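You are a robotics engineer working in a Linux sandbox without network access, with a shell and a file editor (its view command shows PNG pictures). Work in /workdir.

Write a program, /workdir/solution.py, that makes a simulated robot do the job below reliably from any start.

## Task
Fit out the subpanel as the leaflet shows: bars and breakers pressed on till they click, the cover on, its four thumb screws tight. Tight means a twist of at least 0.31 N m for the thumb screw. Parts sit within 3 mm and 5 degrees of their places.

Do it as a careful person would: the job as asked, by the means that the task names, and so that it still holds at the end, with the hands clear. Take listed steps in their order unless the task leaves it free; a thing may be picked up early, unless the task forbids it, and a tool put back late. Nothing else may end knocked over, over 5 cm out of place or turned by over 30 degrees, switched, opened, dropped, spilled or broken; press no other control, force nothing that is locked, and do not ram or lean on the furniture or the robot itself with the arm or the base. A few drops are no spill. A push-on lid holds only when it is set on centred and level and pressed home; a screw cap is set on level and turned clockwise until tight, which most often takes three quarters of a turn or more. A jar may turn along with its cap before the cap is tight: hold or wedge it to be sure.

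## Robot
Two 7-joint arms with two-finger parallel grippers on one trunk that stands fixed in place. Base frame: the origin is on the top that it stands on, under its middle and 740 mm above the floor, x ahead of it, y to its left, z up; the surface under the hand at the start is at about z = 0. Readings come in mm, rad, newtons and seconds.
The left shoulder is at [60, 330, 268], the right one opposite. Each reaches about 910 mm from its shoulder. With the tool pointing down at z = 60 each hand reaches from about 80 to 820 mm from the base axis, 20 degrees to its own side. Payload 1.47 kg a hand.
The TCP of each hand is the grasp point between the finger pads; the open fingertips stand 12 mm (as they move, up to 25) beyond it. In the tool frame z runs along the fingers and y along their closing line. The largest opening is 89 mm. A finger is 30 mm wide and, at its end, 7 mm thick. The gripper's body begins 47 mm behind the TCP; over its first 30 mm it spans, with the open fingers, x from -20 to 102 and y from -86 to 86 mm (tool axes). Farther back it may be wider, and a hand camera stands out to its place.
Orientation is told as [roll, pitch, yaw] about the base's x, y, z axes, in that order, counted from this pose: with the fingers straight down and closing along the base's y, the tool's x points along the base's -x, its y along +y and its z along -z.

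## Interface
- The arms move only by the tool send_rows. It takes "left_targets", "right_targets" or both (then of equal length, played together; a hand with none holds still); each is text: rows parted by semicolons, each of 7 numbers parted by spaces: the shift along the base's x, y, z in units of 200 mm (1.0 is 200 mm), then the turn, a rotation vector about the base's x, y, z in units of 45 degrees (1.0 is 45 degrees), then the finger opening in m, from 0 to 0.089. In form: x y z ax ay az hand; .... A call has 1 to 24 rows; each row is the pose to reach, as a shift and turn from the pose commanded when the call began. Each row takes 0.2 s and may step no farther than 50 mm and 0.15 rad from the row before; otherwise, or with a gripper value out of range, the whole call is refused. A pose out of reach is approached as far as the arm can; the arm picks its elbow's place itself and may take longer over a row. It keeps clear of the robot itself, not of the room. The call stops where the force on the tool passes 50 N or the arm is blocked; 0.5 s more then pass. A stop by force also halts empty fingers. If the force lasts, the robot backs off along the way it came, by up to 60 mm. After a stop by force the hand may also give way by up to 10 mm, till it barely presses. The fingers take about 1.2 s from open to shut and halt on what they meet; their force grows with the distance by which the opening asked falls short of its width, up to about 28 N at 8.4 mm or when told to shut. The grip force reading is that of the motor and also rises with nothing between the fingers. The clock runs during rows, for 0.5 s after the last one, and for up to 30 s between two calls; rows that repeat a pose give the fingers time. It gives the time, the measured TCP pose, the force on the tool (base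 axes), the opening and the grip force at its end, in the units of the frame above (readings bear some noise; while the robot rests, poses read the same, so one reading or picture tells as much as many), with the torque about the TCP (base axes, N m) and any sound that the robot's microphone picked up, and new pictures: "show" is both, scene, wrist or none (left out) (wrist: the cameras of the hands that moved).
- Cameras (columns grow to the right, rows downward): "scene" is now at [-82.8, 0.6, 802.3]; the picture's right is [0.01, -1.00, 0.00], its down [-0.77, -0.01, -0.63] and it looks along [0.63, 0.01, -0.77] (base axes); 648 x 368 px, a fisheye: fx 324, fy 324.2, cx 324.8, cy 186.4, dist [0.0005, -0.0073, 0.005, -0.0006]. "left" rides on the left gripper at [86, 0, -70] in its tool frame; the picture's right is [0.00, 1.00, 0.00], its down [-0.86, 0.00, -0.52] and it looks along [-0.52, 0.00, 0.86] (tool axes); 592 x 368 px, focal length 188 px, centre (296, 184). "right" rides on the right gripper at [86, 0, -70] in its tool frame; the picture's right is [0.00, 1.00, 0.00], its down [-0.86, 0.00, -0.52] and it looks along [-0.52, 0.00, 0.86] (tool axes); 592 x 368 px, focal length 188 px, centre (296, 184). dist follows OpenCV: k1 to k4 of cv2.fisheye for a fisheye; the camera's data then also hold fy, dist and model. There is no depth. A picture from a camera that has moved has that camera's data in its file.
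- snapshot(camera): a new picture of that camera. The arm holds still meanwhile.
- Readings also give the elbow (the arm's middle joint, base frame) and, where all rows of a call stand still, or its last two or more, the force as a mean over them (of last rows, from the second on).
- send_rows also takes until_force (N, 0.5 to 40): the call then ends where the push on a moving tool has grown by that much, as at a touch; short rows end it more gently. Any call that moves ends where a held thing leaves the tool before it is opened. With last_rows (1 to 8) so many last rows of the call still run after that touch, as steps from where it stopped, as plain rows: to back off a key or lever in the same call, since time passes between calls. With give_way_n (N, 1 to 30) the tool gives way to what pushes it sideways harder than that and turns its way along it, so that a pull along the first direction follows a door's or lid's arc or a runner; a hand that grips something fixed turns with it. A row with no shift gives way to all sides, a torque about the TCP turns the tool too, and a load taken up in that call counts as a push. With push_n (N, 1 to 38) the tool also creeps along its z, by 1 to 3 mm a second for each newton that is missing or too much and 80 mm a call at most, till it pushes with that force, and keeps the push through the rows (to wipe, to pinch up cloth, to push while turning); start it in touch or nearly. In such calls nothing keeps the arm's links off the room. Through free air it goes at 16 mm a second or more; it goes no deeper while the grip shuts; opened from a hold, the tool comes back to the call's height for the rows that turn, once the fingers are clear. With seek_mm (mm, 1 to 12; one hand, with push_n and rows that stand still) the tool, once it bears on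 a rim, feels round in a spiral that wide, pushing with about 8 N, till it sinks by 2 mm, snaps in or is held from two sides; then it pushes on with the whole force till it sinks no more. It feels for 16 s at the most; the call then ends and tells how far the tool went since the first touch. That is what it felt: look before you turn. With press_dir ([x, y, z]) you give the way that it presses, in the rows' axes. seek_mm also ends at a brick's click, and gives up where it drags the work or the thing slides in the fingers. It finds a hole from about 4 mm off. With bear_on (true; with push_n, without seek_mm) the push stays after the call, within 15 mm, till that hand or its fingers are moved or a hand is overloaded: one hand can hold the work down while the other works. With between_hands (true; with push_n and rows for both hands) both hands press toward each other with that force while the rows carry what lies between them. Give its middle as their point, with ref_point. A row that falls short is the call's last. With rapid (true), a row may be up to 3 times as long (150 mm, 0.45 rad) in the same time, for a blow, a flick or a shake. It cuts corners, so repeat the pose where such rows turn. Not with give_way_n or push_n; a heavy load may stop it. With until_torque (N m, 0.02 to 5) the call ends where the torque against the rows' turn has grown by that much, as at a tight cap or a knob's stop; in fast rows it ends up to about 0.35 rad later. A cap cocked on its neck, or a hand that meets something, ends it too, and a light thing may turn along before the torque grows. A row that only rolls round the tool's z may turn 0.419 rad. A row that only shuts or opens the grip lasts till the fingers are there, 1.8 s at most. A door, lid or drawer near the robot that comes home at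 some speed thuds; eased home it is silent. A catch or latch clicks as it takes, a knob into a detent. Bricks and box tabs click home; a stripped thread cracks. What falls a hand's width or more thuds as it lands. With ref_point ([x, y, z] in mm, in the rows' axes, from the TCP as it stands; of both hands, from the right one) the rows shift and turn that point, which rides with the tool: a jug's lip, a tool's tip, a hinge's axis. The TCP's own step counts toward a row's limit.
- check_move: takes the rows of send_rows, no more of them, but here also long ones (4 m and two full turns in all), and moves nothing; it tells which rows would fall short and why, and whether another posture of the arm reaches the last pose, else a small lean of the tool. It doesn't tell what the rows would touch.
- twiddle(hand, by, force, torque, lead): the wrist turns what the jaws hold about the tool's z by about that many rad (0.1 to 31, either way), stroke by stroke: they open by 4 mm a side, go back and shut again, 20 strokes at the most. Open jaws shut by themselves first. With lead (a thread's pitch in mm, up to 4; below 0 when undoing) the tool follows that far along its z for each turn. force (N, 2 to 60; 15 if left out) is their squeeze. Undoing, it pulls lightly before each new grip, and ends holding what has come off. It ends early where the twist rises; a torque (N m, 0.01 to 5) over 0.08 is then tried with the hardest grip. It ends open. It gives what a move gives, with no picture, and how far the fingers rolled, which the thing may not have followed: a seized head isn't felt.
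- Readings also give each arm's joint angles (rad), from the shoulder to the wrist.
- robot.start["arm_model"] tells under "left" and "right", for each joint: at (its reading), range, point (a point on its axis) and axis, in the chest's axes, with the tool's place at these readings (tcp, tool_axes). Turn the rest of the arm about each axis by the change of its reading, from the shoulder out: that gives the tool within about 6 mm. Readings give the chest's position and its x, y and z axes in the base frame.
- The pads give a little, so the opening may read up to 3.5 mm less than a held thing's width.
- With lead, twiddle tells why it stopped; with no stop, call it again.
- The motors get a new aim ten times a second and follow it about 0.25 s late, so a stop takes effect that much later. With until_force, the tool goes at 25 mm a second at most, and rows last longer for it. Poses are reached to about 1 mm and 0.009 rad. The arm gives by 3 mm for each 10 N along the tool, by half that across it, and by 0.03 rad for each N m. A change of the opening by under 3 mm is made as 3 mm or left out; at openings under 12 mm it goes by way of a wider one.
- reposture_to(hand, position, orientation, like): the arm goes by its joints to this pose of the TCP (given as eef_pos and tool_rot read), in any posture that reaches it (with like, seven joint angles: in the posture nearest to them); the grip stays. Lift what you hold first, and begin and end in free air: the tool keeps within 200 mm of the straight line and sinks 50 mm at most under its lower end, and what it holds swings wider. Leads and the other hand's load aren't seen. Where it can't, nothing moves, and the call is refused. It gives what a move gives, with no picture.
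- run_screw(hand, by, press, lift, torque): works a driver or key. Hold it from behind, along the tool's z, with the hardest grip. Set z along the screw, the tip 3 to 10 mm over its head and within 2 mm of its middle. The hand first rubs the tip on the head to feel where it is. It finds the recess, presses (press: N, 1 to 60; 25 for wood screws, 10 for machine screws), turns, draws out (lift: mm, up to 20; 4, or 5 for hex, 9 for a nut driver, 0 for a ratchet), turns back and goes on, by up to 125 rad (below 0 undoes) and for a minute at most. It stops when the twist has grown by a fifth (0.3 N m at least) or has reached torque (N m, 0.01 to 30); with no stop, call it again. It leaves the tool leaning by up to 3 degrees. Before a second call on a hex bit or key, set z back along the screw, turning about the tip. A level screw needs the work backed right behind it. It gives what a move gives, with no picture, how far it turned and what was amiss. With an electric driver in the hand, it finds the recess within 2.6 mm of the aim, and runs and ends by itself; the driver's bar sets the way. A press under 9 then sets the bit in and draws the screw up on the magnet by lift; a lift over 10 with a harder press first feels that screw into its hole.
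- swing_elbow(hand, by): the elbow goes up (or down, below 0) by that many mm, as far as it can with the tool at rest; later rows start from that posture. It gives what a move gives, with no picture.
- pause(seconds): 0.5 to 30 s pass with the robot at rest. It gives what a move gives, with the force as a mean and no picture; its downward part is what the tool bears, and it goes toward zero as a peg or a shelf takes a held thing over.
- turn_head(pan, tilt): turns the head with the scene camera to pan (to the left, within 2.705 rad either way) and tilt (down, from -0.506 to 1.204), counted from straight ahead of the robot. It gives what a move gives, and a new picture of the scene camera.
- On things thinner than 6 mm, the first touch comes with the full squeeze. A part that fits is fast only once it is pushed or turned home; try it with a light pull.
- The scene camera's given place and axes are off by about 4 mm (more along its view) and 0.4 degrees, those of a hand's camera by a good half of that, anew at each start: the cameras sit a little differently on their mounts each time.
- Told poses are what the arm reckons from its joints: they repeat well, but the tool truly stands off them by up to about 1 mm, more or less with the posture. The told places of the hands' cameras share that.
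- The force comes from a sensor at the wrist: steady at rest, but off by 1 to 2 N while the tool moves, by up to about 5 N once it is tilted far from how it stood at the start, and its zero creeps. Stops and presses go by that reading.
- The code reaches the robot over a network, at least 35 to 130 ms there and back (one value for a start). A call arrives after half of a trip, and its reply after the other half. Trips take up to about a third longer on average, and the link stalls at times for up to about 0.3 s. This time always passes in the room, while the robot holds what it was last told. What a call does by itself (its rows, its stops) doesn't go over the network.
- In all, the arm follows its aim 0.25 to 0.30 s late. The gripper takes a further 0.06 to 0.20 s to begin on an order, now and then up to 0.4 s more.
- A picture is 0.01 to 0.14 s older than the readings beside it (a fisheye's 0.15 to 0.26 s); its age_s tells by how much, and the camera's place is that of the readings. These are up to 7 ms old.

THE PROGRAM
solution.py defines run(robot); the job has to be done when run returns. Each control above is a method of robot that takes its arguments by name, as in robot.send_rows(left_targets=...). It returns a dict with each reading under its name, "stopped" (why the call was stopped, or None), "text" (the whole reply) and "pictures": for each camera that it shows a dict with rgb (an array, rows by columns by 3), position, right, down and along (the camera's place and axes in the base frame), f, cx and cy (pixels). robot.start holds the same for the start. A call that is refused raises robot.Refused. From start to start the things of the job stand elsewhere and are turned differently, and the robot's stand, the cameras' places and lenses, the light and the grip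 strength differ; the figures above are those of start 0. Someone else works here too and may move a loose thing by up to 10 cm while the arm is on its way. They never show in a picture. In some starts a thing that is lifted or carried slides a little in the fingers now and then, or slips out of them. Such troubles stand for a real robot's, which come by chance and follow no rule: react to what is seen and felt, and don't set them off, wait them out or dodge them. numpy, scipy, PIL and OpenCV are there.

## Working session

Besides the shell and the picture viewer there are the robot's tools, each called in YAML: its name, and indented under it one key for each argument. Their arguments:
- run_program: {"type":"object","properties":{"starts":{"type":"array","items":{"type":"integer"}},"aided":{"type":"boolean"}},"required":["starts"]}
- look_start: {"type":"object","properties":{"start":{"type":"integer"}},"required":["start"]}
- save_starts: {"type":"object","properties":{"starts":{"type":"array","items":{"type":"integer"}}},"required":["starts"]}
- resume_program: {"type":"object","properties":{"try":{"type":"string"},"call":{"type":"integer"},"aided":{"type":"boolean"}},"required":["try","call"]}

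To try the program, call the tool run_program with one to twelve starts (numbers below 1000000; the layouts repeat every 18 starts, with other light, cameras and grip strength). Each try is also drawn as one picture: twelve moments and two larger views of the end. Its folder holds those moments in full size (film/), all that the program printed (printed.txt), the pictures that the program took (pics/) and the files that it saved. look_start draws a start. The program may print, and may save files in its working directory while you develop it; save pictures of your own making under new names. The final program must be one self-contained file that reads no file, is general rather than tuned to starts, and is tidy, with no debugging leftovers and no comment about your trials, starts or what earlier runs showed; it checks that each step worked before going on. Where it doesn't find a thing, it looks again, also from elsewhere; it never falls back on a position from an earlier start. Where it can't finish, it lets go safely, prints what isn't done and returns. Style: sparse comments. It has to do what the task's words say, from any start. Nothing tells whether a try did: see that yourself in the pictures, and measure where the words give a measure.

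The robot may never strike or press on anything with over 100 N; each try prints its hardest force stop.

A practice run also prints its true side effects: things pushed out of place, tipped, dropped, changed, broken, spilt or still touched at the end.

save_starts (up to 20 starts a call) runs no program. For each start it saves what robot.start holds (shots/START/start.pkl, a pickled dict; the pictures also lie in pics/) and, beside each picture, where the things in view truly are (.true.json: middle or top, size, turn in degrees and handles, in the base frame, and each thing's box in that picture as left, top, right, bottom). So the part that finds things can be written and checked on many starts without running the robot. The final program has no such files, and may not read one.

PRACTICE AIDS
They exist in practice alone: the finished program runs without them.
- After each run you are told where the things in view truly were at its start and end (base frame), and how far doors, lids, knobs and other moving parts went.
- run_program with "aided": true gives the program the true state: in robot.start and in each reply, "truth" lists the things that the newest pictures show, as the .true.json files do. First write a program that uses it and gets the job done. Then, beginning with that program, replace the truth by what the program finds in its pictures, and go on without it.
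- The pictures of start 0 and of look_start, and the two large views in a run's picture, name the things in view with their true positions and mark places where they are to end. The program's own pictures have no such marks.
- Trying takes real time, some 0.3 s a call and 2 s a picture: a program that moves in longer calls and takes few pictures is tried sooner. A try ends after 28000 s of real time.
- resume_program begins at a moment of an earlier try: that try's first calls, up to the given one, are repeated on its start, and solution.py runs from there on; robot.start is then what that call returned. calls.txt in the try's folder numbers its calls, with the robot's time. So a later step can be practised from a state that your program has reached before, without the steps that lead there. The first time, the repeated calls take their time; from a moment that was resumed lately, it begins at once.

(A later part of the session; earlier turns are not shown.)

```bash
cd /workdir && cat src/f_hand.py src/g_plan.py
```

```text
# ---------------------------------------------------------------- hands

UPPER_ARM, FOREARM, WRIST = np.array([(52.5, 0, 293), (-77.5, 0, 342.5), (-76, 0, 246.8)])
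CLEAR = 104.0  # everything on the table stays under this height
STILL = (0, 0, 0)


class Trouble(Exception):
    """A step did not go as planned."""


class Slipped(Trouble):
    """A held thing has left the fingers."""


@cache
def finger_points(width, opening):
    """The room that the fingers sweep between two openings, in the tool's frame."""
    tip = tip_reach(width)
    one = np.vstack([surface((-15, width / 2, tip - 9), (15, opening / 2 + 7.3, tip), 3.8),
                     surface((-15, width / 2, tip - 40), (15, opening / 2 + 13, tip - 9), 5)])
    return np.vstack([one, one * [1, -1, 1]])


@cache
def body_points(opening):
    tip, link, knuckle = tip_reach(opening), opening / 2 + 26, 54 + 0.38 * opening
    blocks = [((-12, -link, tip - 53), (12, link, tip - 42), 10), ((-10, -knuckle, -75), (10, knuckle, tip - 56), 12),
              ((-23, -53, -90), (23, 53, -46), 12), ((-33, -54, -190), (33, 54, -90), 22),
              ((60, -17, -100), (103, 17, -64), 12), ((-56, -20, -119), (-33, 20, -82), 14),
              ((-50, -50, -300), (50, 50, -190), 34)]
    return np.vstack([surface(*block) for block in blocks])


class Hand:
    def __init__(self, robot, name, shared):
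        self.robot, self.name, self.shared = robot, name, shared
        self.side = 1 if name == "left" else -1
        self.shoulder = np.array([60.0, 330.0 * self.side, 268.0])
        self.mirror = np.resize([-self.side, 1], 7)
        # Rolling the upper arm turns the shoulder's housing away from the leaflet's stand.
        self.swivel = 22 * DEG * self.side
        self.lens, self.gain = np.zeros(len(LENS_DOUBT)), np.ones(3)
        self.asked = 89.0
        self.load, self.width = np.zeros((0, 3)), 0.0

    def call(self, control, **arguments):
        try:
            reply = getattr(self.robot, control)(**arguments)
        except self.robot.Refused as why:
            raise Trouble(f"{control} was refused: {why}")
        self.shared.update(reply)
        heard = "".join(line for line in reply["text"].splitlines() if line.startswith("heard"))
        self.shared["latched"] += heard.count("snap") + heard.count("click") - heard.count("pop")
        return reply

    @property
    def pose(self):
        turn = Rotation.from_euler("xyz", self.shared[self.name + "_tool_rot"]).as_rotvec()
        return frame(self.shared[self.name + "_eef_pos"], turn) @ spin(Y, 180)

    @property
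    def at(self):
        return self.pose[:3, 3]

    @property
    def opening(self):
        return self.shared[self.name + "_opening"]

    @property
    def force(self):
        return np.array(self.shared[self.name + "_ft_force"], float)

    @property
    def joints(self):
        return np.array(self.shared[self.name + "_joint angles"]) / DEG * self.mirror

    def posture(self, poses):
        """For tool poses, with the elbow up: the wrist's place and the joint angles in degrees."""
        x, z = poses[..., :3, 0], poses[..., :3, 2]
        wrist = foot = poses[..., :3, 3] - WRIST[2] * z
        kink = np.arctan2(UPPER_ARM[0], UPPER_ARM[2]) - np.arctan2(FOREARM[0], FOREARM[2])
        for _ in range(7):
            way = wrist - self.shoulder
            elbow = np.pi + kink - corner(norm(UPPER_ARM), norm(FOREARM), np.linalg.norm(way, axis=-1))
            ahead = UPPER_ARM[0] + FOREARM[0] * np.cos(elbow) + FOREARM[2] * np.sin(elbow)
            along = UPPER_ARM[2] - FOREARM[0] * np.sin(elbow) + FOREARM[2] * np.cos(elbow)
            reach = np.hypot(way[..., 0], way[..., 1])
            aside = np.arcsin((ahead * np.sin(self.swivel) / reach).clip(-1, 1))
            pan = np.arctan2(way[..., 1], way[..., 0]) - aside
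            shoulder = np.arctan2(reach * np.cos(aside), way[..., 2]) - np.arctan2(ahead * np.cos(self.swivel), along)
            out = blend(X, Y, pan)
            upper = blend(Z, out, shoulder)
            front = blend(blend(out, -Z, shoulder), np.cross(Z, out), self.swivel)
            forearm = blend(upper, front, elbow)
            offset = unit(forearm - z * dot(forearm, z)[..., None])
            wrist = foot + WRIST[0] * offset
        roll, bend = turn_about(forearm, np.cross(upper, front), np.cross(forearm, z)), np.arccos(dot(forearm, z).clip(-1, 1))
        return wrist, np.stack([pan, shoulder, 0 * pan + self.swivel, elbow, roll, bend, turn_about(z, offset, x)], -1) / DEG

    def tool_at(self, joints):
        T = frame(self.shoulder)
        for axis, degrees, link in zip((Z, Y) * 4, joints, (0, 0, UPPER_ARM, FOREARM, 0, WRIST, 0)):
            T = T @ spin(axis, degrees) @ frame(link)
        return T @ spin(Z, 180)

    def strain(self, poses):
        """Above 1 where a joint would be near its limit, or the upper arm or the wrist near the leaflet's stand."""
        wrist, joints = self.posture(poses)
        pan, shoulder, _, elbow, roll, bend, twist = np.moveaxis(joints, -1, 0)
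        stoop = 1 + (shoulder - np.interp(-self.side * pan, [5, 20, 35, 55], [44, 49, 50, 56])) / 150
        low = (stand_height(wrist[..., 0] - 110) + 70) / np.maximum(wrist[..., 2], 1)
        return np.max([stoop, 1 + (52 - elbow) / 200, elbow / 155, abs(roll) / 105, abs(bend - 82) / 60, abs(twist) / 148, low], 0)

    def within_reach(self, T):
        inward = unit((self.shoulder - T[:3, 3]) * [1, 1, 0])
        poses = np.array([frame(k * inward) @ T for k in range(0, 200, 10)])
        return poses[self.strain(poses).clip(0.98).argmin()]

    def move(self, control, **arguments):
        """Tells why a moving call was stopped, if it was."""
        stopped = self.call(control, **arguments)["stopped"]
        if len(self.load) and ("left the tool" in (stopped or "") or self.opening < 0.5 * self.width):
            self.load = self.load[:0]
            raise Slipped("it slipped out of the fingers")
        if "arm was blocked" in (stopped or ""):
            self.call("swing_elbow", hand=self.name, by=80)
            raise Trouble(f"the {self.name} arm met something")
        return stopped

    def rows(self, shifts, opening=None, **options):
        self.asked = self.asked if opening is None else float(np.clip(opening, 0, 89))
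        text = ";".join(" ".join(f"{v:.6f}" for v in (*np.array(way) / 200, *STILL, self.asked / 1000)) for way in shifts)
        return self.move("send_rows", **{self.name + "_targets": text}, **options)

    def slide(self, way, step=25.0, opening=None, **options):
        n = int(np.clip(np.ceil(norm(way) / step), 1, 24))
        return self.rows([np.array(way, float) * (i + 1) / n for i in range(n)], opening, **options)

    def ease_to(self, height, step=2.0, force=4.0):
        """Goes gently down or up till the TCP is at this height; tells whether it met something first."""
        way = height - self.at[2]
        legs = int(np.ceil(abs(way) / (24 * step)))
        return any(self.slide(way / legs * Z, step, until_force=force) for _ in range(legs))

    def draw_out(self):
        """Draws a held thing gently off its place, giving way sideways where it sticks; tells whether it came free."""
        height = self.at[2] + 14
        for _ in range(4):
            rest = self.force
            if not self.ease_to(height, 1.5, 5):
                return True
            self.slide(0.3 * (self.force - rest) * [1, 1, 0] - Z)
        return False

    def lift(self):
        if not self.draw_out():
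            raise Trouble("it sticks where it is")
        self.rise(12)

    def swing(self, T):
        """Goes straight by the joints to a pose, in the planned posture."""
        turn = Rotation.from_matrix((T @ spin(Y, 180))[:3, :3]).as_euler("xyz")
        like = self.posture(T)[1] * self.mirror * DEG
        stopped = self.move("reposture_to", hand=self.name, position=list(T[:3, 3]), orientation=list(turn), like=list(like))
        if stopped or norm(self.at - T[:3, 3]) > 4:
            raise Trouble(f"the {self.name} hand does not get to {np.round(T[:3, 3])}")

    def too_low(self, T):
        """By how much a pose has to be lifted for the gripper and its load to be above everything."""
        return max(0, CLEAR - apply(T, np.vstack([finger_points(0, 40), body_points(60), self.load]))[:, 2].min())

    def rise(self, step=25.0):
        if self.too_low(self.pose) > 3:
            self.slide(self.too_low(self.pose) * Z, step)

    def travel(self, T, opening=None):
        """Goes up, over everything and carefully down to a pose."""
        self.rise()
        above = shift(z=self.too_low(T)) @ T
        for _ in range(4):
            poses = [self.tool_at(joints) for joints in np.linspace(self.joints, self.posture(above)[1], 11)]
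            dip = max(map(self.too_low, poses))
            if dip < 6:
                break
            self.swing(shift(z=dip + 10) @ poses[5])
        self.swing(above)
        if opening is not None and abs(opening - self.asked) > 1:
            self.grip(opening)
        if above[2, 3] - T[2, 3] > 3 and self.ease_to(T[2, 3], 5, 6):
            raise Trouble(f"the {self.name} hand met something on its way down")

    def unwind(self):
        """Takes the arm to its waiting place, with the elbow up and the wrist in the middle of its range."""
        if self.at[2] < 320:
            self.slide((0, 0, 330 - self.at[2]), 40)
        self.swing(pointing_down((450, 330 * self.side, 330), 180))

    def park(self):
        T = pointing_down((420, 470 * self.side, 280), 150 * self.side)
        if norm(self.at - T[:3, 3]) > 20:
            self.travel(T)

    def press(self, lowest, most=46.0):
        """Presses down in steps till a click is heard; the arm's sideways creep under load is steered against."""
        out, rest, latched = unit((self.at - self.shoulder) * [1, 1, 0]), self.force, self.shared["latched"]
        for _ in range(16):
            load = self.force - rest
            if self.shared["latched"] > latched or self.force[2] > most - 1.5 or self.at[2] < lowest:
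                break
            depth = min(5.0, 0.6 * (most - self.force[2]))
            if self.slide(-depth * (Z + 0.27 * out * (load[2] > 1)) + 0.2 * load * [1, 1, 0]):
                break

    def seek(self):
        self.rows([STILL] * 2, push_n=5, seek_mm=3, press_dir=[0, 0, -1])

    def grip(self, opening):
        self.rows([STILL], opening)

    def hold(self, shape, grasp):
        self.load, self.width = apply(inv(grasp), shape.points), self.opening

    def release(self, opening):
        self.load = self.load[:0]
        self.grip(opening)

    def look(self):
        picture = self.call("snapshot", camera=self.name)["pictures"][self.name]
        return View(picture, self.pose, self.opening, self.lens, self.gain)


# ---------------------------------------------------------------- planning grasps

MARGINS = (0.5, 1.5, 3.0, 5.0, 8.0)
CROWDING = np.array([np.inf, 30, 12, 4, 1, 0])
MOST_LEAN, MOST_SLOPE, MOST_DROP = 68, 28, 16.0
AWKWARD = 240


class Relief:
    """The height of things, seen from above on a millimetre grid."""

    CORNER, SIZE = np.array([100, -1000]), np.array([800, 2000])

    def __init__(self, things):
        self.height = np.zeros(self.SIZE, np.float32)
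        self.height += stand_height(self.CORNER[0] + np.arange(self.SIZE[0]))[:, None]
        for shape, T in things:
            for (normals, offsets), hull in zip(shape.solids, shape.hulls):
                cells = self.cells(apply(T, hull))
                window = tuple(slice(c.min(), c.max() + 1) for c in cells)
                xy = np.moveaxis(np.mgrid[window], 0, -1) + self.CORNER
                normals = normals @ T[:3, :3].T
                up = np.where(abs(normals[:, 2]) < 1e-6, 1e-6, normals[:, 2])
                z = (offsets + normals @ T[:3, 3] - xy @ normals[:, :2].T) / up
                top, bottom = z[..., up > 0].min(-1), z[..., up < 0].max(-1)
                self.height[window] = np.maximum(self.height[window], np.where(top > bottom, top, 0))

    def cells(self, points):
        return tuple((points[..., k] - self.CORNER[k] + 0.5).astype(int).clip(0, self.SIZE[k] - 1) for k in (0, 1))

    @cached_property
    def layers(self):
        discs = [cv2.getStructuringElement(cv2.MORPH_ELLIPSE, (2 * int(margin) + 1,) * 2) for margin in MARGINS]
        return [cv2.dilate(self.height, disc) + margin / 2 for disc, margin in zip(discs, MARGINS)]

    def margins_kept(self, poses, points):
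        placed = apply_all(poses, points)
        cells = self.cells(placed)
        return sum((placed[..., 2] > layer[cells]).all(1).astype(int) for layer in self.layers)

    def crowding(self, poses, width, opening):
        """A cost for how near the gripper comes to things on its way straight down to these poses."""
        fingers = self.margins_kept(poses, finger_points(width, opening))
        return np.where(self.margins_kept(poses, body_points(opening)) >= 4, CROWDING[fingers], np.inf)

    def levels(self, point):
        """The heights of the main flat faces around a point."""
        row, column = self.cells(np.asarray(point))
        patch = self.height[max(row - 40, 0):row + 41, max(column - 40, 0):column + 41]
        heights, counts = np.unique(patch.round(1), return_counts=True)
        return [float(heights[k]) for k in np.argsort(-counts)[:3] if counts[k] > 150] or [0.0]

    @cached_property
    def flats(self):
        return sum(cv2.distanceTransform((abs(self.height - level) < 1).astype(np.uint8), cv2.DIST_L2, 3) for level in (0, BOARD_TOP))

    def room(self, points):
        """How far the surface stays flat and low around each point."""
        return self.flats[self.cells(points)]


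class Part:
    def __init__(self, kind, pose, sure=True):
        self.kind, self.shape, self.pose, self.sure = kind, SHAPES[kind], pose, sure
        self.failed, self.doubted = [], False

    @property
    def middle(self):
        return self.shape.middle(self.pose)

    @property
    def turns_needed(self):
        """How many quarter turns in the fingers it takes to stand it upright."""
        tilt = angle(self.pose[:3, 2], Z)
        if tilt < 45:
            return 0
        return 1 if (abs(self.pose[2, 1]) > 0.7 if self.kind in BAR_PLACES else tilt < 135) else 2

    def is_at(self, goal):
        turned = self.kind in COLOURS and angle(self.pose[:3, 0], goal[:3, 0]) > 6
        way = self.pose[:3, 3] - goal[:3, 3]
        return norm(way[:2]) < 2.5 and abs(way[2]) < 4.5 and angle(self.pose[:3, 2], Z) < 10 and not turned

    def pinches(self):
        """Where it can be pinched: point, closing line, width and a cost, in its own frame."""
        if self.kind == "screw":
            level = heading(np.cross(self.pose[2, :3], Z))
            height, width = (3.5, 5) if self.turns_needed == 2 else (21.5, 25)
            return [((0, 0, height), spin(Z, level + a)[:3, 0], width, 0) for a in range(0, 180, 15)] + [((0, 0, 14.1), Z, 28, 10)]
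        if self.kind in BAR_PLACES:
            return [((0, y, 5.8), line, 12, abs(y) / 8) for y in (0, -17, 17, -34, 34) for line in (X, Z)]
        wide = round(2 * self.shape.hulls[2][:, 1].max())
        sides = [((x, 0, z), Y, wide, 6) for x, z in ((0, 50), (0, 26), (-24, 26), (24, 26))]
        upright = [((-14, 0, 27.8), Z, 56, 15), ((-32, 0, 19.9), Z, 40, 18), ((32, 0, 19.9), Z, 40, 18)]
        return [((0, 0, 47), X, 44, 0), ((0, 0, 53), X, 44, 25), ((0, 0, 26), X, 73, 8)] + sides + upright

    def grasps(self):
        """Sets of tool poses in its frame that differ in how deep and how far aside they take it: poses, costs, width."""
        aside, bite = np.array(list(itertools.product((0, -4, 4, -8, 8, -12, 12), (3, 4, 5, 7)))).T
        for point, line, width, cost in self.pinches():
            if abs(90 - angle(self.pose[:3, :3] @ line, Z)) > MOST_SLOPE:
                continue
            offsets = np.array([shift(x, 0, z - tip_reach(width)) for x, z in zip(aside, bite)])
            for side, turn in itertools.product((1, -1), np.arange(0, 360, 7.5)):
                along = spin(line, turn)[:3, :3] @ (X if line[2] else Z)
                if angle(self.pose[:3, :3] @ along, -Z) < MOST_LEAN:
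                    yield axes(point, side * line, along) @ offsets, cost + (aside / 4) ** 2 + 2 * (7 - bite), width

    def rests(self, turns):
        """Its resting attitudes that are this many quarter turns from upright."""
        if self.kind == "screw":
            rolls = range(0, 180, 30) if self.turns_needed == 2 else [heading(self.pose[2, :2]) + 180]
            return [[], [spin(Y, 90) @ spin(Z, -roll) for roll in rolls], [spin(Y, 180)]][turns]
        about_x, about_y = ([spin(axis, a) for a in (90, -90)] for axis in (X, Y))
        return ([[np.eye(4)], about_x, about_y] if self.kind in BAR_PLACES else [[np.eye(4)], about_x + about_y, []])[turns]


class Move(NamedTuple):
    cost: float
    hand: Hand
    grasp: np.ndarray
    width: float
    opening: float
    target: np.ndarray
    release: float


def effort(hand, poses, lift, leaning=1.0):
    """A cost for leaning the tool and stretching the arm, at these poses and `lift` above them."""
    lean, slope = np.arccos(-poses[..., 2, 2].clip(-1, 1)) / DEG, np.arcsin(abs(poses[..., 2, 1]).clip(0, 1)) / DEG
    cost = np.where((lean < MOST_LEAN) & (slope < MOST_SLOPE), leaning * ((lean / 15) ** 2 + ramp(lean, 2, 6)) + (slope / 8) ** 2, np.inf)
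    some = np.isfinite(cost)
    strain = np.maximum(hand.strain(poses[some]), hand.strain(shift(z=lift) @ poses[some]))
    cost[some] += np.where(strain > 1.06, np.inf, np.interp(strain, [0.85, 1, 1.002, 1.06], [0, 6, 150, 250]))
    return cost


def roomiest(relief, poses, width, openings):
    """For each pose, the cost of the best opening, and that opening; `openings` maps extra widths to their own costs."""
    costs = np.array([relief.crowding(poses, width, width + more) + extra for more, extra in openings.items()])
    return costs.min(0), width + np.array(list(openings))[costs.argmin(0)]


def clearance(relief, T, move):
    """How far above a pose the tool has to stop for the fingers to stay off the things beside it."""
    lifts = np.arange(-3, MOST_DROP + 5, 0.5)
    kept = relief.margins_kept(np.array([shift(z=lift) @ T for lift in lifts]), finger_points(move.width, move.release))
    return lifts[(kept >= 2).argmax()] + 0.7


def plan_move(hand, part, targets, extras, here, there, limit):
    """The cheapest grasp, under `limit`, with which this hand takes a part to one of the target poses."""
    sets = list(part.grasps())
    if not sets or not len(targets):
        return None
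    lifts = [CLEAR - apply(T, part.shape.points)[:, 2].min() for T in (part.pose, targets[0])]
    central = np.array([poses[1] for poses, _, _ in sets])
    picking = effort(hand, part.pose @ central, lifts[0])
    for T in part.failed:
        picking += 20 * np.exp(-((part.pose @ central - T)[:, :3, :3] ** 2).sum((1, 2)) / 0.4)
    putting = effort(hand, targets @ central[:, None], lifts[1], 2.5 if part.kind == "screw" else 1.2) + extras
    bounds = picking + putting.min(1) + [costs.min() for _, costs, _ in sets]
    own, best = Relief([(part.shape, part.pose)]), None
    for k in np.argsort(bounds):
        if bounds[k] >= limit:
            break
        grasps, costs, width = sets[k]
        picks = part.pose @ grasps
        usual, wide = (np.where(own.margins_kept(picks, np.vstack([finger_points(gap, gap), body_points(width)])) >= 2, 0, np.inf)
                       for gap in (width + 12, min(width + 32, 88)))
        crowding, openings = roomiest(here, picks, width, {12: usual, 6: usual + 6, min(32, 88 - width): wide + 30})
        clear = [not part.shape.holds(apply(grasp, finger_points(width + 2, width + 6)), 0.5).any() for grasp in grasps]
        costs = np.where(clear, picking[k] + costs + crowding, np.inf)
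        for t in np.argsort(putting[k])[:10]:
            some = np.flatnonzero(costs + putting[k, t] < limit)
            if len(some):
                crowding, releases = roomiest(there, targets[t] @ grasps[some], width, {10: 0, 5: 2})
                totals = costs[some] + putting[k, t] + crowding
                g = totals.argmin()
                if totals[g] < limit:
                    limit = totals[g]
                    best = Move(limit, hand, grasps[some[g]], width, openings[some[g]], targets[t], releases[g])
    return best


def pushes(hand, shape, pose, lengths, spread, fixed, relief):
    """Ways to slide a thing over the table, clear of `fixed`, with shut fingertips: cost, first tool pose and travel."""
    points, middle = apply(pose, shape.points), shape.middle(pose)
    low, high = points.min(0), points.max(0)
    core = np.mgrid[tuple(slice(a, b, 3) for a, b in zip(low, high))].reshape(3, -1).T
    core = core[shape.holds(apply(inv(pose), core), -1.5)]
    for length, turn in itertools.product(lengths, (0, 180, 90, 270, 45, 135, 225, 315)[:8 if spread == 1 else 4]):
        way = spin(Z, heading(pose[:3, 1]) + turn)[:3, 0]
        slides = np.arange(0, length + 6, 5)[:, None] * way
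        swept = core + slides[:, None]
        blocked = (fixed.height[fixed.cells(swept)] > np.maximum(core[:, 2], stand_height(swept[..., 0] - 1)) + 1).any()
        if blocked or middle[0] + length * way[0] > max(680, middle[0] + 5):
            continue
        choices = []
        for (yaw, half, asides), height in itertools.product(((0, 15, (0, -3, 3, -5, 5)), (90, 13, (0, -6, 6, -11, 11))), (0.3, 0.5)):
            behind = middle + (dot(points - middle, way).min() - half - 5) * way
            behind[2] = low[2] + height * min(high[2] - low[2], 26)
            for aside, flip, lean in itertools.product(asides, (0, 180), (0, -11, 11, -22, 22)):
                T = frame(behind + spread * aside * np.cross(Z, way)) @ spin(way, lean) @ pointing_down(tip_reach(0) * Z, heading(way) + yaw + flip)
                poses = np.array([frame(slide) @ T for slide in slides[::2]])
                choices.append(((relief.crowding(poses, 0, 0) + effort(hand, poses, CLEAR)).max() + abs(aside) + 8 * height, T))
        cost, T = min(choices, key=lambda choice: choice[0])
        if cost < np.inf:
            yield cost + length / 3, T, length * way
```

```bash
cd /workdir && sed -n 1,330p src/h_job.py
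```

```text
# ---------------------------------------------------------------- the job

class Entry(NamedTuple):
    """Heights above a part's place: where to look, where to start feeling, and where it may be let go."""
    look: float
    feel: float
    free: float


BREAKER_ENTRY, BAR_ENTRY, SCREW_ENTRY, TABLE_ENTRY = Entry(68, 47, 5), Entry(32, 9, 3.8), Entry(19, 10, 3.2), Entry(30, 8, 4)
NUDGES = (0.9, -0.9, 1.8, -1.8, 0, 2.7, -2.7)
COUNTS = {"green": 1, "red": 3, "blue": 3, "white": 2, "screw": 4, "copper": 1, "silver": 1}
TWIST = 0.42
LOWEST_EYE = BOX_TOP + 55
LOOKOUTS = [(-130, -80), (-130, 80), (-130, 330)] + [(x, y) for x in (-30, 130) for y in (-520, -300, -80, 80, 330, 560)]


class Job:
    def __init__(self, robot):
        self.shared = shared = dict(robot.start, latched=0)
        self.left, self.right = self.hands = [Hand(robot, name, shared) for name in ("left", "right")]
        self.hand = self.left
        self.box = self.board = self.board_home = self.cover = None
        self.loose, self.fitted = [], []

    def known(self, but=None):
        things = [(BOX, self.box), (BOARD, self.board), (COVER, self.cover)]
        things += [(part.shape, part.pose) for part in self.fitted + self.loose if part is not but]
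        return [(shape, T) for shape, T in things if T is not None]

    def missing(self, kind):
        return COUNTS[kind] - sum(part.kind == kind for part in self.fitted + self.loose)

    def use(self, hand):
        for other in self.hands:
            if other is not hand:
                other.park()
        self.hand = hand
        return hand

    def upright_at(self, point, yaws, ease=0.92):
        """The hand and the upright pose that are best for work at a point; the hand in use is preferred."""
        choices = [(hand, pointing_down(point, yaw)) for hand in self.hands for yaw in yaws]

        def cost(choice):
            hand, T = choice
            strain = max(hand.strain(T), hand.strain(shift(z=hand.too_low(T)) @ T))
            return max(strain, ease) + 0.04 * (hand is not self.hand) + 0.003 * norm(rotvec(T @ inv(hand.pose)))
        return min(choices, key=cost)

    def view_from(self, hand, T):
        self.use(hand).travel(hand.within_reach(T), 89)
        return hand.look()

    # ------------------------------------------------------------ finding

    def prepare(self):
        self.right.unwind()
        self.left.unwind()
        for y in (60, -140, 260):
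            overview = self.view_from(self.left, pointing_down((520, y, 330), 180))
            self.box = find_box(overview)
            if self.box is not None:
                break
        else:
            raise Trouble("the box was not found")
        self.calibrate(self.right)
        self.calibrate(self.left)
        views = [overview]
        for y in (330, 200, 460):
            views.append(self.view_from(self.left, pointing_down((500, self.box[1, 3] + y, 300), 180)))
            self.board = find_board(views, self.known())
            if self.board is not None:
                self.survey()
                self.board_home = self.board[:3, 3]
                return
        raise Trouble("the board with the parts was not found")

    def calibrate(self, hand):
        """Finds a hand camera's errors from several pictures of the empty box."""
        views = []
        for yaw, x, y, z, lean in ((180, -30, 0, 200, 0), (180, 10, 0, 150, 20), (90, 0, 40, 200, 0), (90, 0, 0, 130, 0), (30, 30, 0, 200, 0)):
            T = frame(self.box[:3, 3]) @ pointing_down((x, y * hand.side, z), yaw * hand.side) @ spin(Y, -lean)
            views.append(self.view_from(hand, T))
        found = fit(BOX_MARKS, self.box, views, "xyc", (10, 8, 6, 4, 3), lens=hand.lens)
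        found = fit(BOX, found.pose, views, "xyc", (3, 2, 1.5, 1.5), lens=hand.lens)
        if found.match < 0.5:
            raise Trouble(f"the {hand.name} camera does not make out the box")
        self.box = found.pose
        balance(views[0], self.box)

    def survey(self, keep=None):
        """Looks the board over and lists the loose parts anew."""
        places = ((-60, 0, 200, 180), (80, 130, 190, 180), (80, -110, 190, 180), (110, -60, 190, 90))
        views = [self.view_from(self.left, frame(self.board[:3, 3]) @ pointing_down(place[:3], place[3])) for place in places]
        self.loose = [part for part in self.loose if part is keep or self.in_box(part.middle)]
        levels = Relief(self.known()).levels
        for kind in COUNTS:
            if kind == "screw":
                board = find_board(views[:3], [thing for thing in self.known() if thing[0] is not BOARD])
                self.board = self.board if board is None else board
            count = self.missing(kind)
            if count > 0:
                self.loose += [Part(kind, f.pose, kind in COLOURS and f.match > 0.55 and f.pose[2, 2] > 0.999)
                               for f in find_parts(kind, count, views, self.known(), levels)]

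    def in_box(self, point, margin=0.0):
        return bool((abs(apply(inv(self.box), point)[:2]) < BOX_HALF + margin).all())

    def on_board(self, point):
        return point[2] > BOARD_TOP - 1 and bool((abs(apply(inv(self.board), point)[:2]) < BOARD_HALF + 25).all())

    def track_box(self, view, wide=False, more=()):
        """Follows the box, with all that is in it, to where a picture shows it."""
        if view.eye[2] < LOWEST_EYE:
            return True
        shape, start = (BOX, self.box) if self.cover is None else (COVER, self.cover)
        others = [(part.shape, part.pose) for part in self.fitted + list(more)]
        places = itertools.product((-75, 0, 75), (-75, 0, 75), range(-16, 17, 2)) if wide else [(0, 0, 0)]
        guesses = [start @ shift(x, y) @ spin(Z, yaw) for x, y, yaw in places]
        seen = fit(shape, start, [view], "xyc", (3, 2, 1.5, 1.5), others)
        if seen.match < 0.6:
            seen = max(seen, best_fit(shape, guesses, [view], 38 if wide else 6, "xyc", others=others), key=lambda f: f.match)
        if seen.match < 0.4:
            return False
        moved = seen.pose @ inv(start)
        for part in self.fitted + [part for part in self.loose if self.in_box(part.middle) and part not in more]:
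            part.pose = moved @ part.pose
        self.box, self.cover = moved @ self.box, None if self.cover is None else seen.pose
        return True

    def refind_box(self):
        for y in (0, 60, -60):
            hand, T = self.upright_at(self.box[:3, 3] + (-20, y, 240), [180])
            if self.track_box(self.view_from(hand, T), wide=True):
                return
        raise Trouble("the box is not where it was")

    def close_views(self, point, known):
        """Pictures of a point, one after the other, from different sides on which nothing hides it."""
        hand, _ = self.upright_at(point + 60 * Z, [180])
        rim = point + np.array([(0, 0, 0), (10, 0, 0), (-10, 0, 0), (0, 10, 0), (0, -10, 0)])
        yaws = np.arange(0, 360, 30)
        poses = [hand.within_reach(pointing_down((*point[:2], max(point[2] + 75, 130)), yaw)) for yaw in yaws]
        costs = np.zeros(len(yaws))
        for k, T in enumerate(poses):
            eye = apply(T, (86, 0, -70))
            hidden = sum(shape.hides(apply(inv(P), eye), apply(inv(P), rim), -0.5).sum() for shape, P in nearby(known, point))
            costs[k] = hidden + norm((T[:3, 3] - point)[:2]) / 40 + 50 * (hand.strain(T) > 1) + 0.1 * norm(rotvec(T @ inv(hand.pose)))
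        for _ in range(4):
            k = costs.argmin()
            yield self.view_from(hand, poses[k])
            costs += np.interp(abs(wrap(yaws - yaws[k])), [0, 30, 60, 90, 120, 150], [20, 8, 4, 0, 0, 1])

    def inspect(self, kind, point, guess=None):
        """Looks closely for a part at or near a point; one that shows only at a distance is looked at again."""
        known = self.known()
        levels = Relief(known).levels
        for _ in range(2):
            shots, views = self.close_views(point, known), []
            for _ in range(2):
                views += itertools.islice(shots, 2)
                found = find_parts(kind, 1, views, known, levels, guess, self.in_box(point, 40))
                if found and found[0].match > 0.6:
                    break
            else:
                found += find_tumbled(kind, views, known, point) if kind in COLOURS else []
            if not found:
                return None
            part = Part(kind, max(found, key=lambda f: f.match).pose)
            if norm((part.middle - point)[:2]) < 35:
                break
            point, guess = part.middle, part.pose
        self.loose.append(part)
        return part

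    def hunt(self, kind, point):
        """Searches the table and the box for a part, beginning near a point."""
        tried = []
        lookouts = [self.box[:3, 3] + (x, y, 210) for x, y in LOOKOUTS]
        for lookout in sorted(lookouts, key=lambda lookout: norm(lookout - point)):
            view = self.view_from(*self.upright_at(lookout, [180]))
            marks = sorted(seeds(kind, view, self.known(), self.in_box(lookout, 50)), key=lambda seed: -seed[0])
            fresh = (mark for _, mark, _ in marks if all(norm((mark - other)[:2]) > 45 for other in tried))
            for mark in itertools.islice(fresh, 2):
                tried.append(mark)
                with suppress(Trouble):
                    found = self.inspect(kind, mark)
                    if found:
                        return found
        return None

    def refind(self, part):
        """Looks for a part where it was last thought to be; if it is not there, things around it may have moved too."""
        self.loose.remove(part)
        found = self.inspect(part.kind, part.middle, part.pose)
        if found and norm(found.middle - part.middle) < 12:
            found.failed, found.doubted = part.failed, part.doubted
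        elif not found or self.on_board(found.middle):
            self.survey(keep=found)
            self.loose = [other for other in self.loose if other.sure or other.kind != part.kind or norm(other.middle - part.middle) > 8]
        return found or (self.hunt(part.kind, part.middle) if self.missing(part.kind) else None)

    def locate(self, kind, goal, part):
        """A loose part of this kind whose pose is known well, if possible the one last handled."""
        for _ in range(4):
            if part not in self.loose:
                parts = [part for part in self.loose if part.kind == kind]
                part = min(parts, key=lambda p: norm(p.middle - goal[:3, 3]) + 50 * p.turns_needed, default=None)
            if part is None:
                self.survey()
                part = self.hunt(kind, self.board[:3, 3]) if all(other.kind != kind for other in self.loose) else None
            elif not part.sure:
                part = self.refind(part)
            if part:
                return part
        return None

    # ------------------------------------------------------------ moving parts

    def free_holes(self):
        holes = [self.box @ shift(x, y, SCREW_REST) for x, y in SCREW_HOLES]
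        return [T for T in holes if not any(part.is_at(T) for part in self.fitted + self.loose)]

    def resting_places(self, part, turns, relief, hand):
        """Poses on open ground near the board or the box where a part may be set down for this hand, with their costs."""
        grid = np.vstack([self.board[:3, 3] + [(x, y, 0) for x in range(-100, 141, 20) for y in range(-100, 241, 20)],
                          self.box[:3, 3] + [(150, y, 0) for y in range(-80, 161, 20)]])
        room = relief.room(grid) - (25 if part.kind == "screw" else 52)
        strain = hand.strain(np.array([pointing_down(point + 140 * Z, 180) for point in grid]))
        stretch = (np.linalg.norm((grid - hand.shoulder)[:, :2], axis=1) - 430).clip(0) / 10 * (turns > 0)
        costs = 0.1 * (60 - room).clip(0) + 3 * (-room).clip(0) + np.linalg.norm(grid - part.middle, axis=1) / 100 + stretch
        costs[(room < (0 if part.kind == "screw" else -24)) | (strain > 0.98)] = np.inf
        targets, extras = [], []
        for _ in range(5):
            point, cost = grid[costs.argmin()], costs.min()
            costs[np.linalg.norm(grid - point, axis=1) < 70] = np.inf
            level = float(relief.height[relief.cells(point)])
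            for rest, yaw in itertools.product(part.rests(turns) if cost < np.inf else [], range(0, 360, 15)):
                T = resting(part.shape, spin(Z, yaw) @ rest)
                T = frame((point - part.shape.middle(T)) * [1, 1, 0] + level * Z) @ T
                if relief.room(apply(T, part.shape.skin[0])).min() > 4:
                    targets.append(T)
                    extras.append(cost)
        if turns == 1 and targets:
            nexts = np.array([[axes(part.shape.middle(T) + 8 * Z, side * np.cross(T[:3, 2], Z), -Z - 1.2 * T[:3, 2]) @ shift(z=-22)
                               for T in targets] for side in (1, -1)])
            later = [effort(hand, poses, 90) + 50 * (relief.margins_kept(poses, body_points(40)) < 4) for poses in nexts]
            extras += np.min(later, 0).clip(0, 60) - 15
        return targets, extras

    def plan(self, part, goal):
        """A move straight to the goal or, failing that, to where the part can be taken better."""
        others = self.known(but=part)
        here = Relief(others)
        yaws = range(0, 360, 15) if part.kind == "screw" else (0, 180) if part.kind in BAR_PLACES else (0,)
        finisher = min(self.hands, key=lambda hand: norm(hand.shoulder - goal[:3, 3]))
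        options = []
        if part.kind not in COLOURS or angle(part.pose[:3, 2], Z) < 12:
            options.append((0, [goal @ spin(Z, yaw) for yaw in yaws], 0, here))
        if part.kind in COLOURS and options:
            # Between two neighbours the fingers cannot follow a breaker all the way: it slides down the last bit.
            options.append((12, [goal], 0, Relief([(shape, T if shape is BOX else shift(z=-MOST_DROP) @ T) for shape, T in others])))
        if part.kind == "screw" and not (part.turns_needed == 0 and self.in_box(part.middle)):
            holes = [T for T in self.free_holes() if finisher.strain(T @ pointing_down((0, 0, 100), 180)) < 1]
            options.append((8, [T @ spin(Z, yaw) for T in holes for yaw in yaws], 0, here))
        for turns, hand in itertools.product(range(part.turns_needed + 1), self.hands):
            taker = finisher if turns == part.turns_needed == 0 and not part.failed else self.left
            cost = 60 + 30 * turns + 80 * (turns == part.turns_needed) + 60 * (hand is not taker)
            options.append((cost, *self.resting_places(part, turns, here, hand), here))
        best = None
        for (cost, targets, extras, relief), hand in itertools.product(options, self.hands):
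            extras = np.add(extras, cost + 4 * (hand is not self.hand))
            best = plan_move(hand, part, np.array(targets), extras, here, relief, best.cost if best else np.inf) or best
        return best

    def push_free(self, part, goal, limit):
        """Slides a hemmed-in part, or the board beside it, if that makes a move cheaper than `limit`; tells whether it did."""
        def displace(parts, way):
            for other in parts:
                other.pose = frame(way) @ other.pose
            self.board = self.board if part in parts else frame(way) @ self.board

        hand, others = min(self.hands, key=lambda hand: norm(hand.shoulder - part.middle)), self.known(but=part)
        riders = [other for other in self.loose if other is not part and self.on_board(other.middle)]
        aboard = [self.board] + [other.pose for other in riders]
        fixed = Relief([thing for thing in self.known() if all(thing[1] is not T for T in aboard)])
        around, beside = Relief(others), Relief([thing for thing in self.known() if thing[0] is not BOARD])
        options = [(*push, [part]) for push in itertools.islice(pushes(hand, part.shape, part.pose, (30, 50, 80, 120), 1, around, around), 8)]
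        options += [(cost + 30, T, way, riders) for cost, T, way in pushes(hand, BOARD, self.board, (20,), 8, fixed, beside)
                    if norm(self.board[:3, 3] + way - self.board_home) < 42]
        best = None
        for cost, T, way, parts in options:
            displace(parts, way)
            move = self.plan(part, goal)
            displace(parts, -way)
            if move and move.cost + cost / 2 < limit:
                limit, best = move.cost + cost / 2, (T, way, parts)
        if best is None:
            return False
        T, way, parts = best
        self.use(hand).travel(shift(z=40) @ T, 0)
        if hand.ease_to(T[2, 3]):
            raise Trouble("the fingers met something")
        displace(parts, way)
        part.sure = False
        hand.slide(way + 5 * unit(way), 2.5, until_force=8 if part in parts else 28)
        hand.slide(-3 * unit(way))
        if part not in parts:
            self.survey(keep=part)
        return True

    def pick(self, part, move):
        """Takes a part up and tells the tool's pose on it."""
        hand = self.use(move.hand)
        hand.travel(shift(z=45) @ part.pose @ move.grasp, move.opening)
        views, others = [hand.look()], nearby(self.known(but=part), part.middle)
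        dofs = "xy" if part.kind == "screw" else "xyc"
        seen = best_fit(part.shape, [part.pose], views, 4, dofs, (3, 2, 1.5, 1.5), others)
        if seen.match > 0.35 and norm(part.shape.middle(seen.pose) - part.middle) < 4.5:
            part.pose = seen.pose
        elif not part.doubted and len(views[0].outline(part.shape, part.pose, others)[0]) > 20:
            part.doubted = True
            raise Trouble("it is not where it was")
        T = part.pose @ move.grasp
        part.failed.append(T)
        hand.swing(shift(z=42) @ T)
        if hand.ease_to(T[2, 3]) and hand.at[2] > T[2, 3] + 2:
```

```bash
cd /workdir && sed -n 330,640p src/h_job.py
```

```text
        if hand.ease_to(T[2, 3]) and hand.at[2] > T[2, 3] + 2:
            raise Trouble("the fingers met something")
        hand.grip(0)
        if abs(hand.opening - move.width) > 2.5:
            raise Trouble(f"the fingers closed to {hand.opening} mm, not {move.width}")
        grasp = inv(part.pose) @ T @ frame((inv(T) @ hand.pose)[:3, 3] * [1, 0, 1])
        hand.hold(part.shape, grasp)
        return grasp

    def aim(self, part, hand, place, grasp, height):
        """Brings a held part right over a place in the box by sight; tells that place and the tool's pose on the part."""
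        for _ in range(3):
            view = hand.look()
            held = in_hand(part.kind, grasp, view)
            hand.hold(part.shape, held)
            part.pose = hand.pose @ inv(held)
            if not self.track_box(view, more=[part]):
                raise Trouble("the box does not show where it was")
            target = self.box @ place
            if part.kind == "screw" and view.eye[2] > LOWEST_EYE:
                hole = fit(COVER_HOLE, target, [view], "xy", (3, 2, 1.5), [(part.shape, part.pose)])
                target = hole.pose if hole.match > 0.45 and norm((hole.pose - target)[:3, 3]) < 2.5 else target
            T = shift(z=height) @ target @ held
            near = norm(rotvec(T @ inv(hand.pose))) < 0.05 and norm((T[:3, 3] - hand.at)[:2]) < 4
            hand.swing(T)
            if near:
                break
        return target, held

    def feel_in(self, hand, T, entry, stop=-2.0):
        """Lowers a held part till the tool is `stop` above T, feeling for the way in where it catches."""
        def arrived():
            hand.ease_to(T[2, 3] + stop, 1.4 if entry is BREAKER_ENTRY else 1.0)
            return hand.at[2] - T[2, 3] < max(entry.free, stop + 1.5)
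        if hand.ease_to(T[2, 3] + entry.feel, 4, 5):
            return False
        if arrived():
            return True
        if entry is BREAKER_ENTRY:
            for nudge in NUDGES:
                aside = (T[:3, 3] + nudge * self.box[:3, 1] - hand.at) * [1, 1, 0]
                hand.rows([2 * Z, 2 * Z + aside])
                if arrived():
                    return True
        elif entry is not TABLE_ENTRY:
            for _ in range(2):
                hand.seek()
                if hand.at[2] - T[2, 3] < entry.free:
                    return True
        return False

    def put(self, part, move, grasp):
        """Sets a held part down at the move's target."""
        hand, target, in_box = move.hand, move.target, self.in_box(move.target[:3, 3])
        entry = SCREW_ENTRY if part.kind == "screw" else BAR_ENTRY if part.kind in BAR_PLACES else BREAKER_ENTRY
        entry, place, held, stop = entry if in_box else TABLE_ENTRY, inv(self.box) @ target, grasp, -2.0
        hand.travel(shift(z=entry.look) @ target @ grasp)
        for first in (True, False):
            if in_box:
                target, held = self.aim(part, hand, place, grasp, entry.look)
            else:
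                held = in_hand(part.kind, grasp, hand.look(), may_turn=first)
                hand.swing(shift(z=entry.look) @ target @ held)
            T = target @ held
            if entry is BREAKER_ENTRY:
                stop = clearance(Relief([(other.shape, other.pose) for other in self.fitted]), T, move)
            seated = self.feel_in(hand, T, entry, stop)
            if seated or not hand.draw_out():
                hand.release(move.release)
                part.pose, part.sure, part.failed, part.doubted = target, in_box and seated, [], False
                return
            hand.ease_to(T[2, 3] + entry.look, 3, 8)
        raise Trouble("it does not go into its place")

    def carry(self, part, move):
        """Takes a part to the move's target or, failing that, back to where it was."""
        part.sure, hand = False, move.hand
        grasp = self.pick(part, move)
        origin = part.pose
        try:
            hand.lift()
            try:
                self.put(part, move, grasp)
                # A bar that was turned over on the way is looked at again: it would fit its posts upside down too.
                part.sure &= part.kind not in BAR_PLACES or origin[2, 2] > 0.7
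            except Slipped:
                raise
            except Trouble:
                part.pose = origin
                hand.travel(shift(z=20) @ origin @ grasp)
                in_hole = part.kind == "screw" and part.turns_needed == 0
                self.feel_in(hand, origin @ grasp, SCREW_ENTRY if in_hole else TABLE_ENTRY)
                hand.release(move.opening)
                raise
        except Slipped:
            part.pose, part.failed = hand.pose @ inv(grasp), []
            below = Relief(self.known(but=part)).levels(part.middle)[0]
            part.pose = shift(z=below - apply(part.pose, part.shape.points)[:, 2].min()) @ part.pose
            for other in self.loose:
                other.sure &= norm(other.middle - part.middle) > 110
            raise

    def bring_nearer(self, part, goal):
        move = self.plan(part, goal)
        cost = move.cost if move else np.inf
        if cost > AWKWARD and not part.is_at(goal) and self.push_free(part, goal, cost):
            return
        if move:
            self.carry(part, move)
        elif not part.is_at(goal):
            raise Trouble("there is no room to grasp it")

    def let_go(self):
        """Sets down what a hand holds, opens it a little and lifts it clear."""
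        hand = self.hand
        if len(hand.load):
            with suppress(Slipped):
                hand.ease_to(hand.at[2] - apply(hand.pose, hand.load)[:, 2].min(), 2)
        if hand.asked < 3 < hand.opening:
            hand.release(hand.opening + 6)
        hand.rise()

    # ------------------------------------------------------------ fastening

    def press_on(self, part):
        """Presses a bar, or a breaker beside its toggle, with shut fingertips."""
        spot, turn = ((0, 0, BAR_TOP), 90) if part.kind in BAR_PLACES else ((-19, 0, BREAKER_TOP), 0)
        yaw = heading(self.box[:3, 0]) + turn
        self.hand.rise()
        hand, T = self.upright_at(apply(part.pose, spot) + tip_reach(0) * Z, (yaw, yaw + 180))
        self.use(hand).travel(shift(z=16) @ T, 0)
        sits = hand.ease_to(T[2, 3] - 4, 1.2) and hand.at[2] < T[2, 3] + 5
        if sits:
            hand.press(T[2, 3] - 5)
        hand.slide((0, 0, 30))
        if not sits:
            raise Trouble("it does not sit in its place")

    def press_home(self, *more):
        """Presses the nearest bars and breakers till each of them has been heard to latch; one may spring up again."""
        parts = [part for part in self.fitted + list(more) if part.kind != "screw"]
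        centre = more[0].middle if more else self.hand.at
        for part in sorted(parts, key=lambda part: norm(part.middle - centre)):
            if self.shared["latched"] < len(parts) and (self.cover is None or part.kind in COLOURS):
                self.press_on(part)
        if self.shared["latched"] < len(parts):
            raise Trouble("it did not click")

    def tighten(self, part):
        """Turns a screw that stands in its hole down till it is tight, and checks that its knob has come down."""
        self.hand.rise()
        point = apply(part.pose, (0, 0, 16.5 + tip_reach(25)))
        hand = min(self.hands, key=lambda hand: norm(hand.shoulder - point))
        T = pointing_down(point, heading(point - hand.shoulder) + 270)
        self.use(hand).travel(shift(z=30) @ T, 37)
        seen = fit(part.shape, part.pose, [hand.look()], "xy", (3, 2, 1.5, 1.5))
        pose = seen.pose if seen.match > 0.45 and norm((seen.pose - part.pose)[:3, 3]) < 2.5 else part.pose
        T = frame((pose - part.pose)[:3, 3]) @ T
        for sunk in (0, 1.2, 2.4, 2.4, 2.4):
            hand.swing(shift(z=20) @ T)
            if hand.ease_to(T[2, 3] - sunk) and hand.at[2] > T[2, 3] + 2:
                raise Trouble("the fingers met something")
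            stopped = hand.move("twiddle", hand=hand.name, by=3 * np.pi - 0.02, force=15, torque=TWIST, lead=0.8)
            hand.grip(37)
            hand.slide((0, 0, 24), 12)
            if stopped:
                break
        hand.swing(shift(z=30) @ T)
        seen = fit(part.shape, shift(z=-2) @ pose, [hand.look()], "z", (4, 3, 2, 1.5, 1.5))
        if "torque asked for" not in (stopped or "") or (seen.match > 0.45 and seen.pose[2, 3] > SCREW_REST - 1.2):
            raise Trouble("it does not turn down tight")

    def install(self, kind, place):
        """Brings a part of this kind to a place in the box and fastens it there."""
        part, misfit = None, False
        for _ in range(16):
            try:
                part = self.locate(kind, self.box @ place, part)
                if part is None:
                    break
                if misfit or not part.is_at(self.box @ place):
                    misfit = False
                    self.bring_nearer(part, self.box @ place)
                if part.sure and part.is_at(self.box @ place):
                    part.pose, part.sure, misfit = self.box @ place, False, True
                    self.tighten(part) if kind == "screw" else self.press_home(part)
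                    self.loose.remove(part)
                    self.fitted.append(part)
                    return
            except Trouble as why:
                print(f"{kind}: {why}; trying again")
                if part:
                    part.sure = False
                self.let_go()
                if self.in_box(self.hand.at, 30) or "box" in str(why):
                    self.refind_box()
        raise Trouble("it could not be fitted" if part else "it was not found")

    # ------------------------------------------------------------ the cover

    def locate_cover(self, guess):
        """The cover's pose, from a search and then from two pictures right above it."""
        known = [thing for thing in self.known() if thing[0] is BOX]
        places = [self.box[:3, 3] + (x, y, 0) for x, y in ((0, -370), (0, -200), (0, -520), (0, 0))]
        for place in places if guess is None else [guess[:3, 3]] + places:
            views = [self.view_from(self.right, pointing_down((place[0] - 20, place[1], 300), 180))]
            on_box = self.in_box(place, 60)
            cover = find_cover(views, [] if on_box else known, 65 if on_box else 20, [] if guess is None else [guess])
            if cover is not None:
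                views.append(self.view_from(self.right, pointing_down(cover[:3, 3] + (0, 20, 190), -90)))
                seen = fit(COVER, cover, views, "xyzabc", (6, 4, 3, 2, 1.5))
                if seen.match > 0.45:
                    return seen.pose
        return None

    def cover_in_hand(self, grasp):
        """The tool's pose on the held cover, which may have sagged about the line between the pads."""
        def merit(seen):
            return seen.match - 0.015 * norm(apply(seen.pose @ grasp, pivot) - pivot)

        pivot = 15 * Z
        for least in (0.6, 0.55, 0.45):
            view = self.right.look()
            views = [view.within(view.tool)]
            sagged = [about(inv(grasp), pivot, spin(Y, sag)) for sag in range(-8, 49, 4)]
            rough = max((fit(COVER, T, views, "xyzabc", (8, 6, 4, 3, 2, 1.5)) for T in sagged), key=merit)
            seen = max((fit(COVER, rough.pose @ shift(y=y), views, "xyzabc", (5, 3, 2, 1.5)) for y in range(-16, 17, 4)), key=merit)
            if seen.match > least:
                self.right.hold(COVER, inv(seen.pose))
                return inv(seen.pose)
        raise Trouble("it does not show in the hand")

    def pick_cover(self, cover, seat):
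        """Takes the cover where a handle bends down, so that it cannot swing about the handle."""
        hand = self.right
        grasps = np.array([pointing_down((a * HANDLE[0], b * 46, COVER_THICK + 1 + tip_reach(10)), -90 * b) for a in (1, -1) for b in (1, -1)])
        grasp = grasps[(effort(hand, cover @ grasps, 100) + effort(hand, seat @ grasps, 60)).argmin()]
        hand.travel(shift(z=50) @ cover @ grasp, 36)
        seen = fit(COVER, cover, [hand.look()], "xyc", (5, 4, 3, 2, 1.5))
        if seen.match < 0.45:
            raise Trouble("it is not where it was")
        T = seen.pose @ grasp
        hand.swing(shift(z=45) @ T)
        if hand.ease_to(T[2, 3]) and hand.at[2] > T[2, 3] + 3:
            raise Trouble("the fingers met something")
        hand.grip(0)
        if not 6 < hand.opening < 14:
            raise Trouble("the handle is not between the fingers")
        hand.hold(COVER, grasp)
        hand.lift()
        return self.cover_in_hand(grasp)

    def put_cover(self, grasp, place):
        """Carries the cover high enough for it to sag on the way, levels it and lowers it round the breakers."""
        hand = self.right
        hand.slide((0, 0, max(0, 290 - hand.at[2])), 8)
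        hand.swing(shift(z=150) @ self.box @ place @ grasp)
        for n, nudge in enumerate(((0, 0), (0, 0), (0, 1.2), (0, -1.2), (1, 0), (-1, 0))):
            for height in (110, 60, 34, 26)[2 * bool(n):]:
                grasp = self.cover_in_hand(grasp)
                T = shift(*nudge) @ self.box @ place @ grasp
                hand.swing(shift(z=height) @ T)
            hand.ease_to(T[2, 3] - 3, 1.0)
            if hand.at[2] - T[2, 3] < 4:
                hand.release(30)
                return
            hand.ease_to(T[2, 3] + 34, 2, 8)
        raise Trouble("it does not go round the breakers")

    def install_cover(self):
        cover = None
        self.track_box(self.view_from(self.right, pointing_down(self.box[:3, 3] + (0, 20, 190), -90)))
        for _ in range(8):
            try:
                cover = self.locate_cover(cover)
                if cover is None:
                    break
                place = shift(z=BOX_TOP) @ spin(Z, 180 * (angle(self.box[:3, 0], cover[:3, 0]) > 90))
                seat = self.box @ place
                if abs(apply(cover, COVER.points) - apply(seat, COVER.points)).max() < 3:
                    self.cover = seat
                    return
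                self.put_cover(self.pick_cover(cover, seat), place)
                cover = seat
            except Trouble as why:
                print(f"cover: {why}; trying again")
                self.let_go()
        raise Trouble("it could not be put on" if cover is not None else "it was not found")


def run(robot):
    job = Job(robot)
    steps = [("finding the box and the parts", job.prepare)]
    steps += [(f"{metal} bar", partial(job.install, metal, shift(*at, BAR_SEAT))) for metal, at in BAR_PLACES.items()]
    steps += [(f"{colour} breaker in slot {int(slot)}", partial(job.install, colour, shift(0, (slot - 5.5) * SLOT_PITCH, BREAKER_SEAT)))
              for colour, slot in BREAKER_STEPS]
    steps += [("cover", job.install_cover)]
    steps += [(f"thumb screw {n}", partial(job.install, "screw", shift(*at, SCREW_REST))) for n, at in enumerate(SCREW_HOLES, 1)]
    steps += [("all breakers latched", job.press_home)]
    try:
        while steps:
            steps[0][1]()
            print("done:", steps.pop(0)[0])
    except Trouble as why:
        print(f"{steps[0][0]}: {why}")
        print("not done:", ", ".join(name for name, _ in steps))
    with suppress(Trouble):
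        job.let_go()
        job.hand.park()
```

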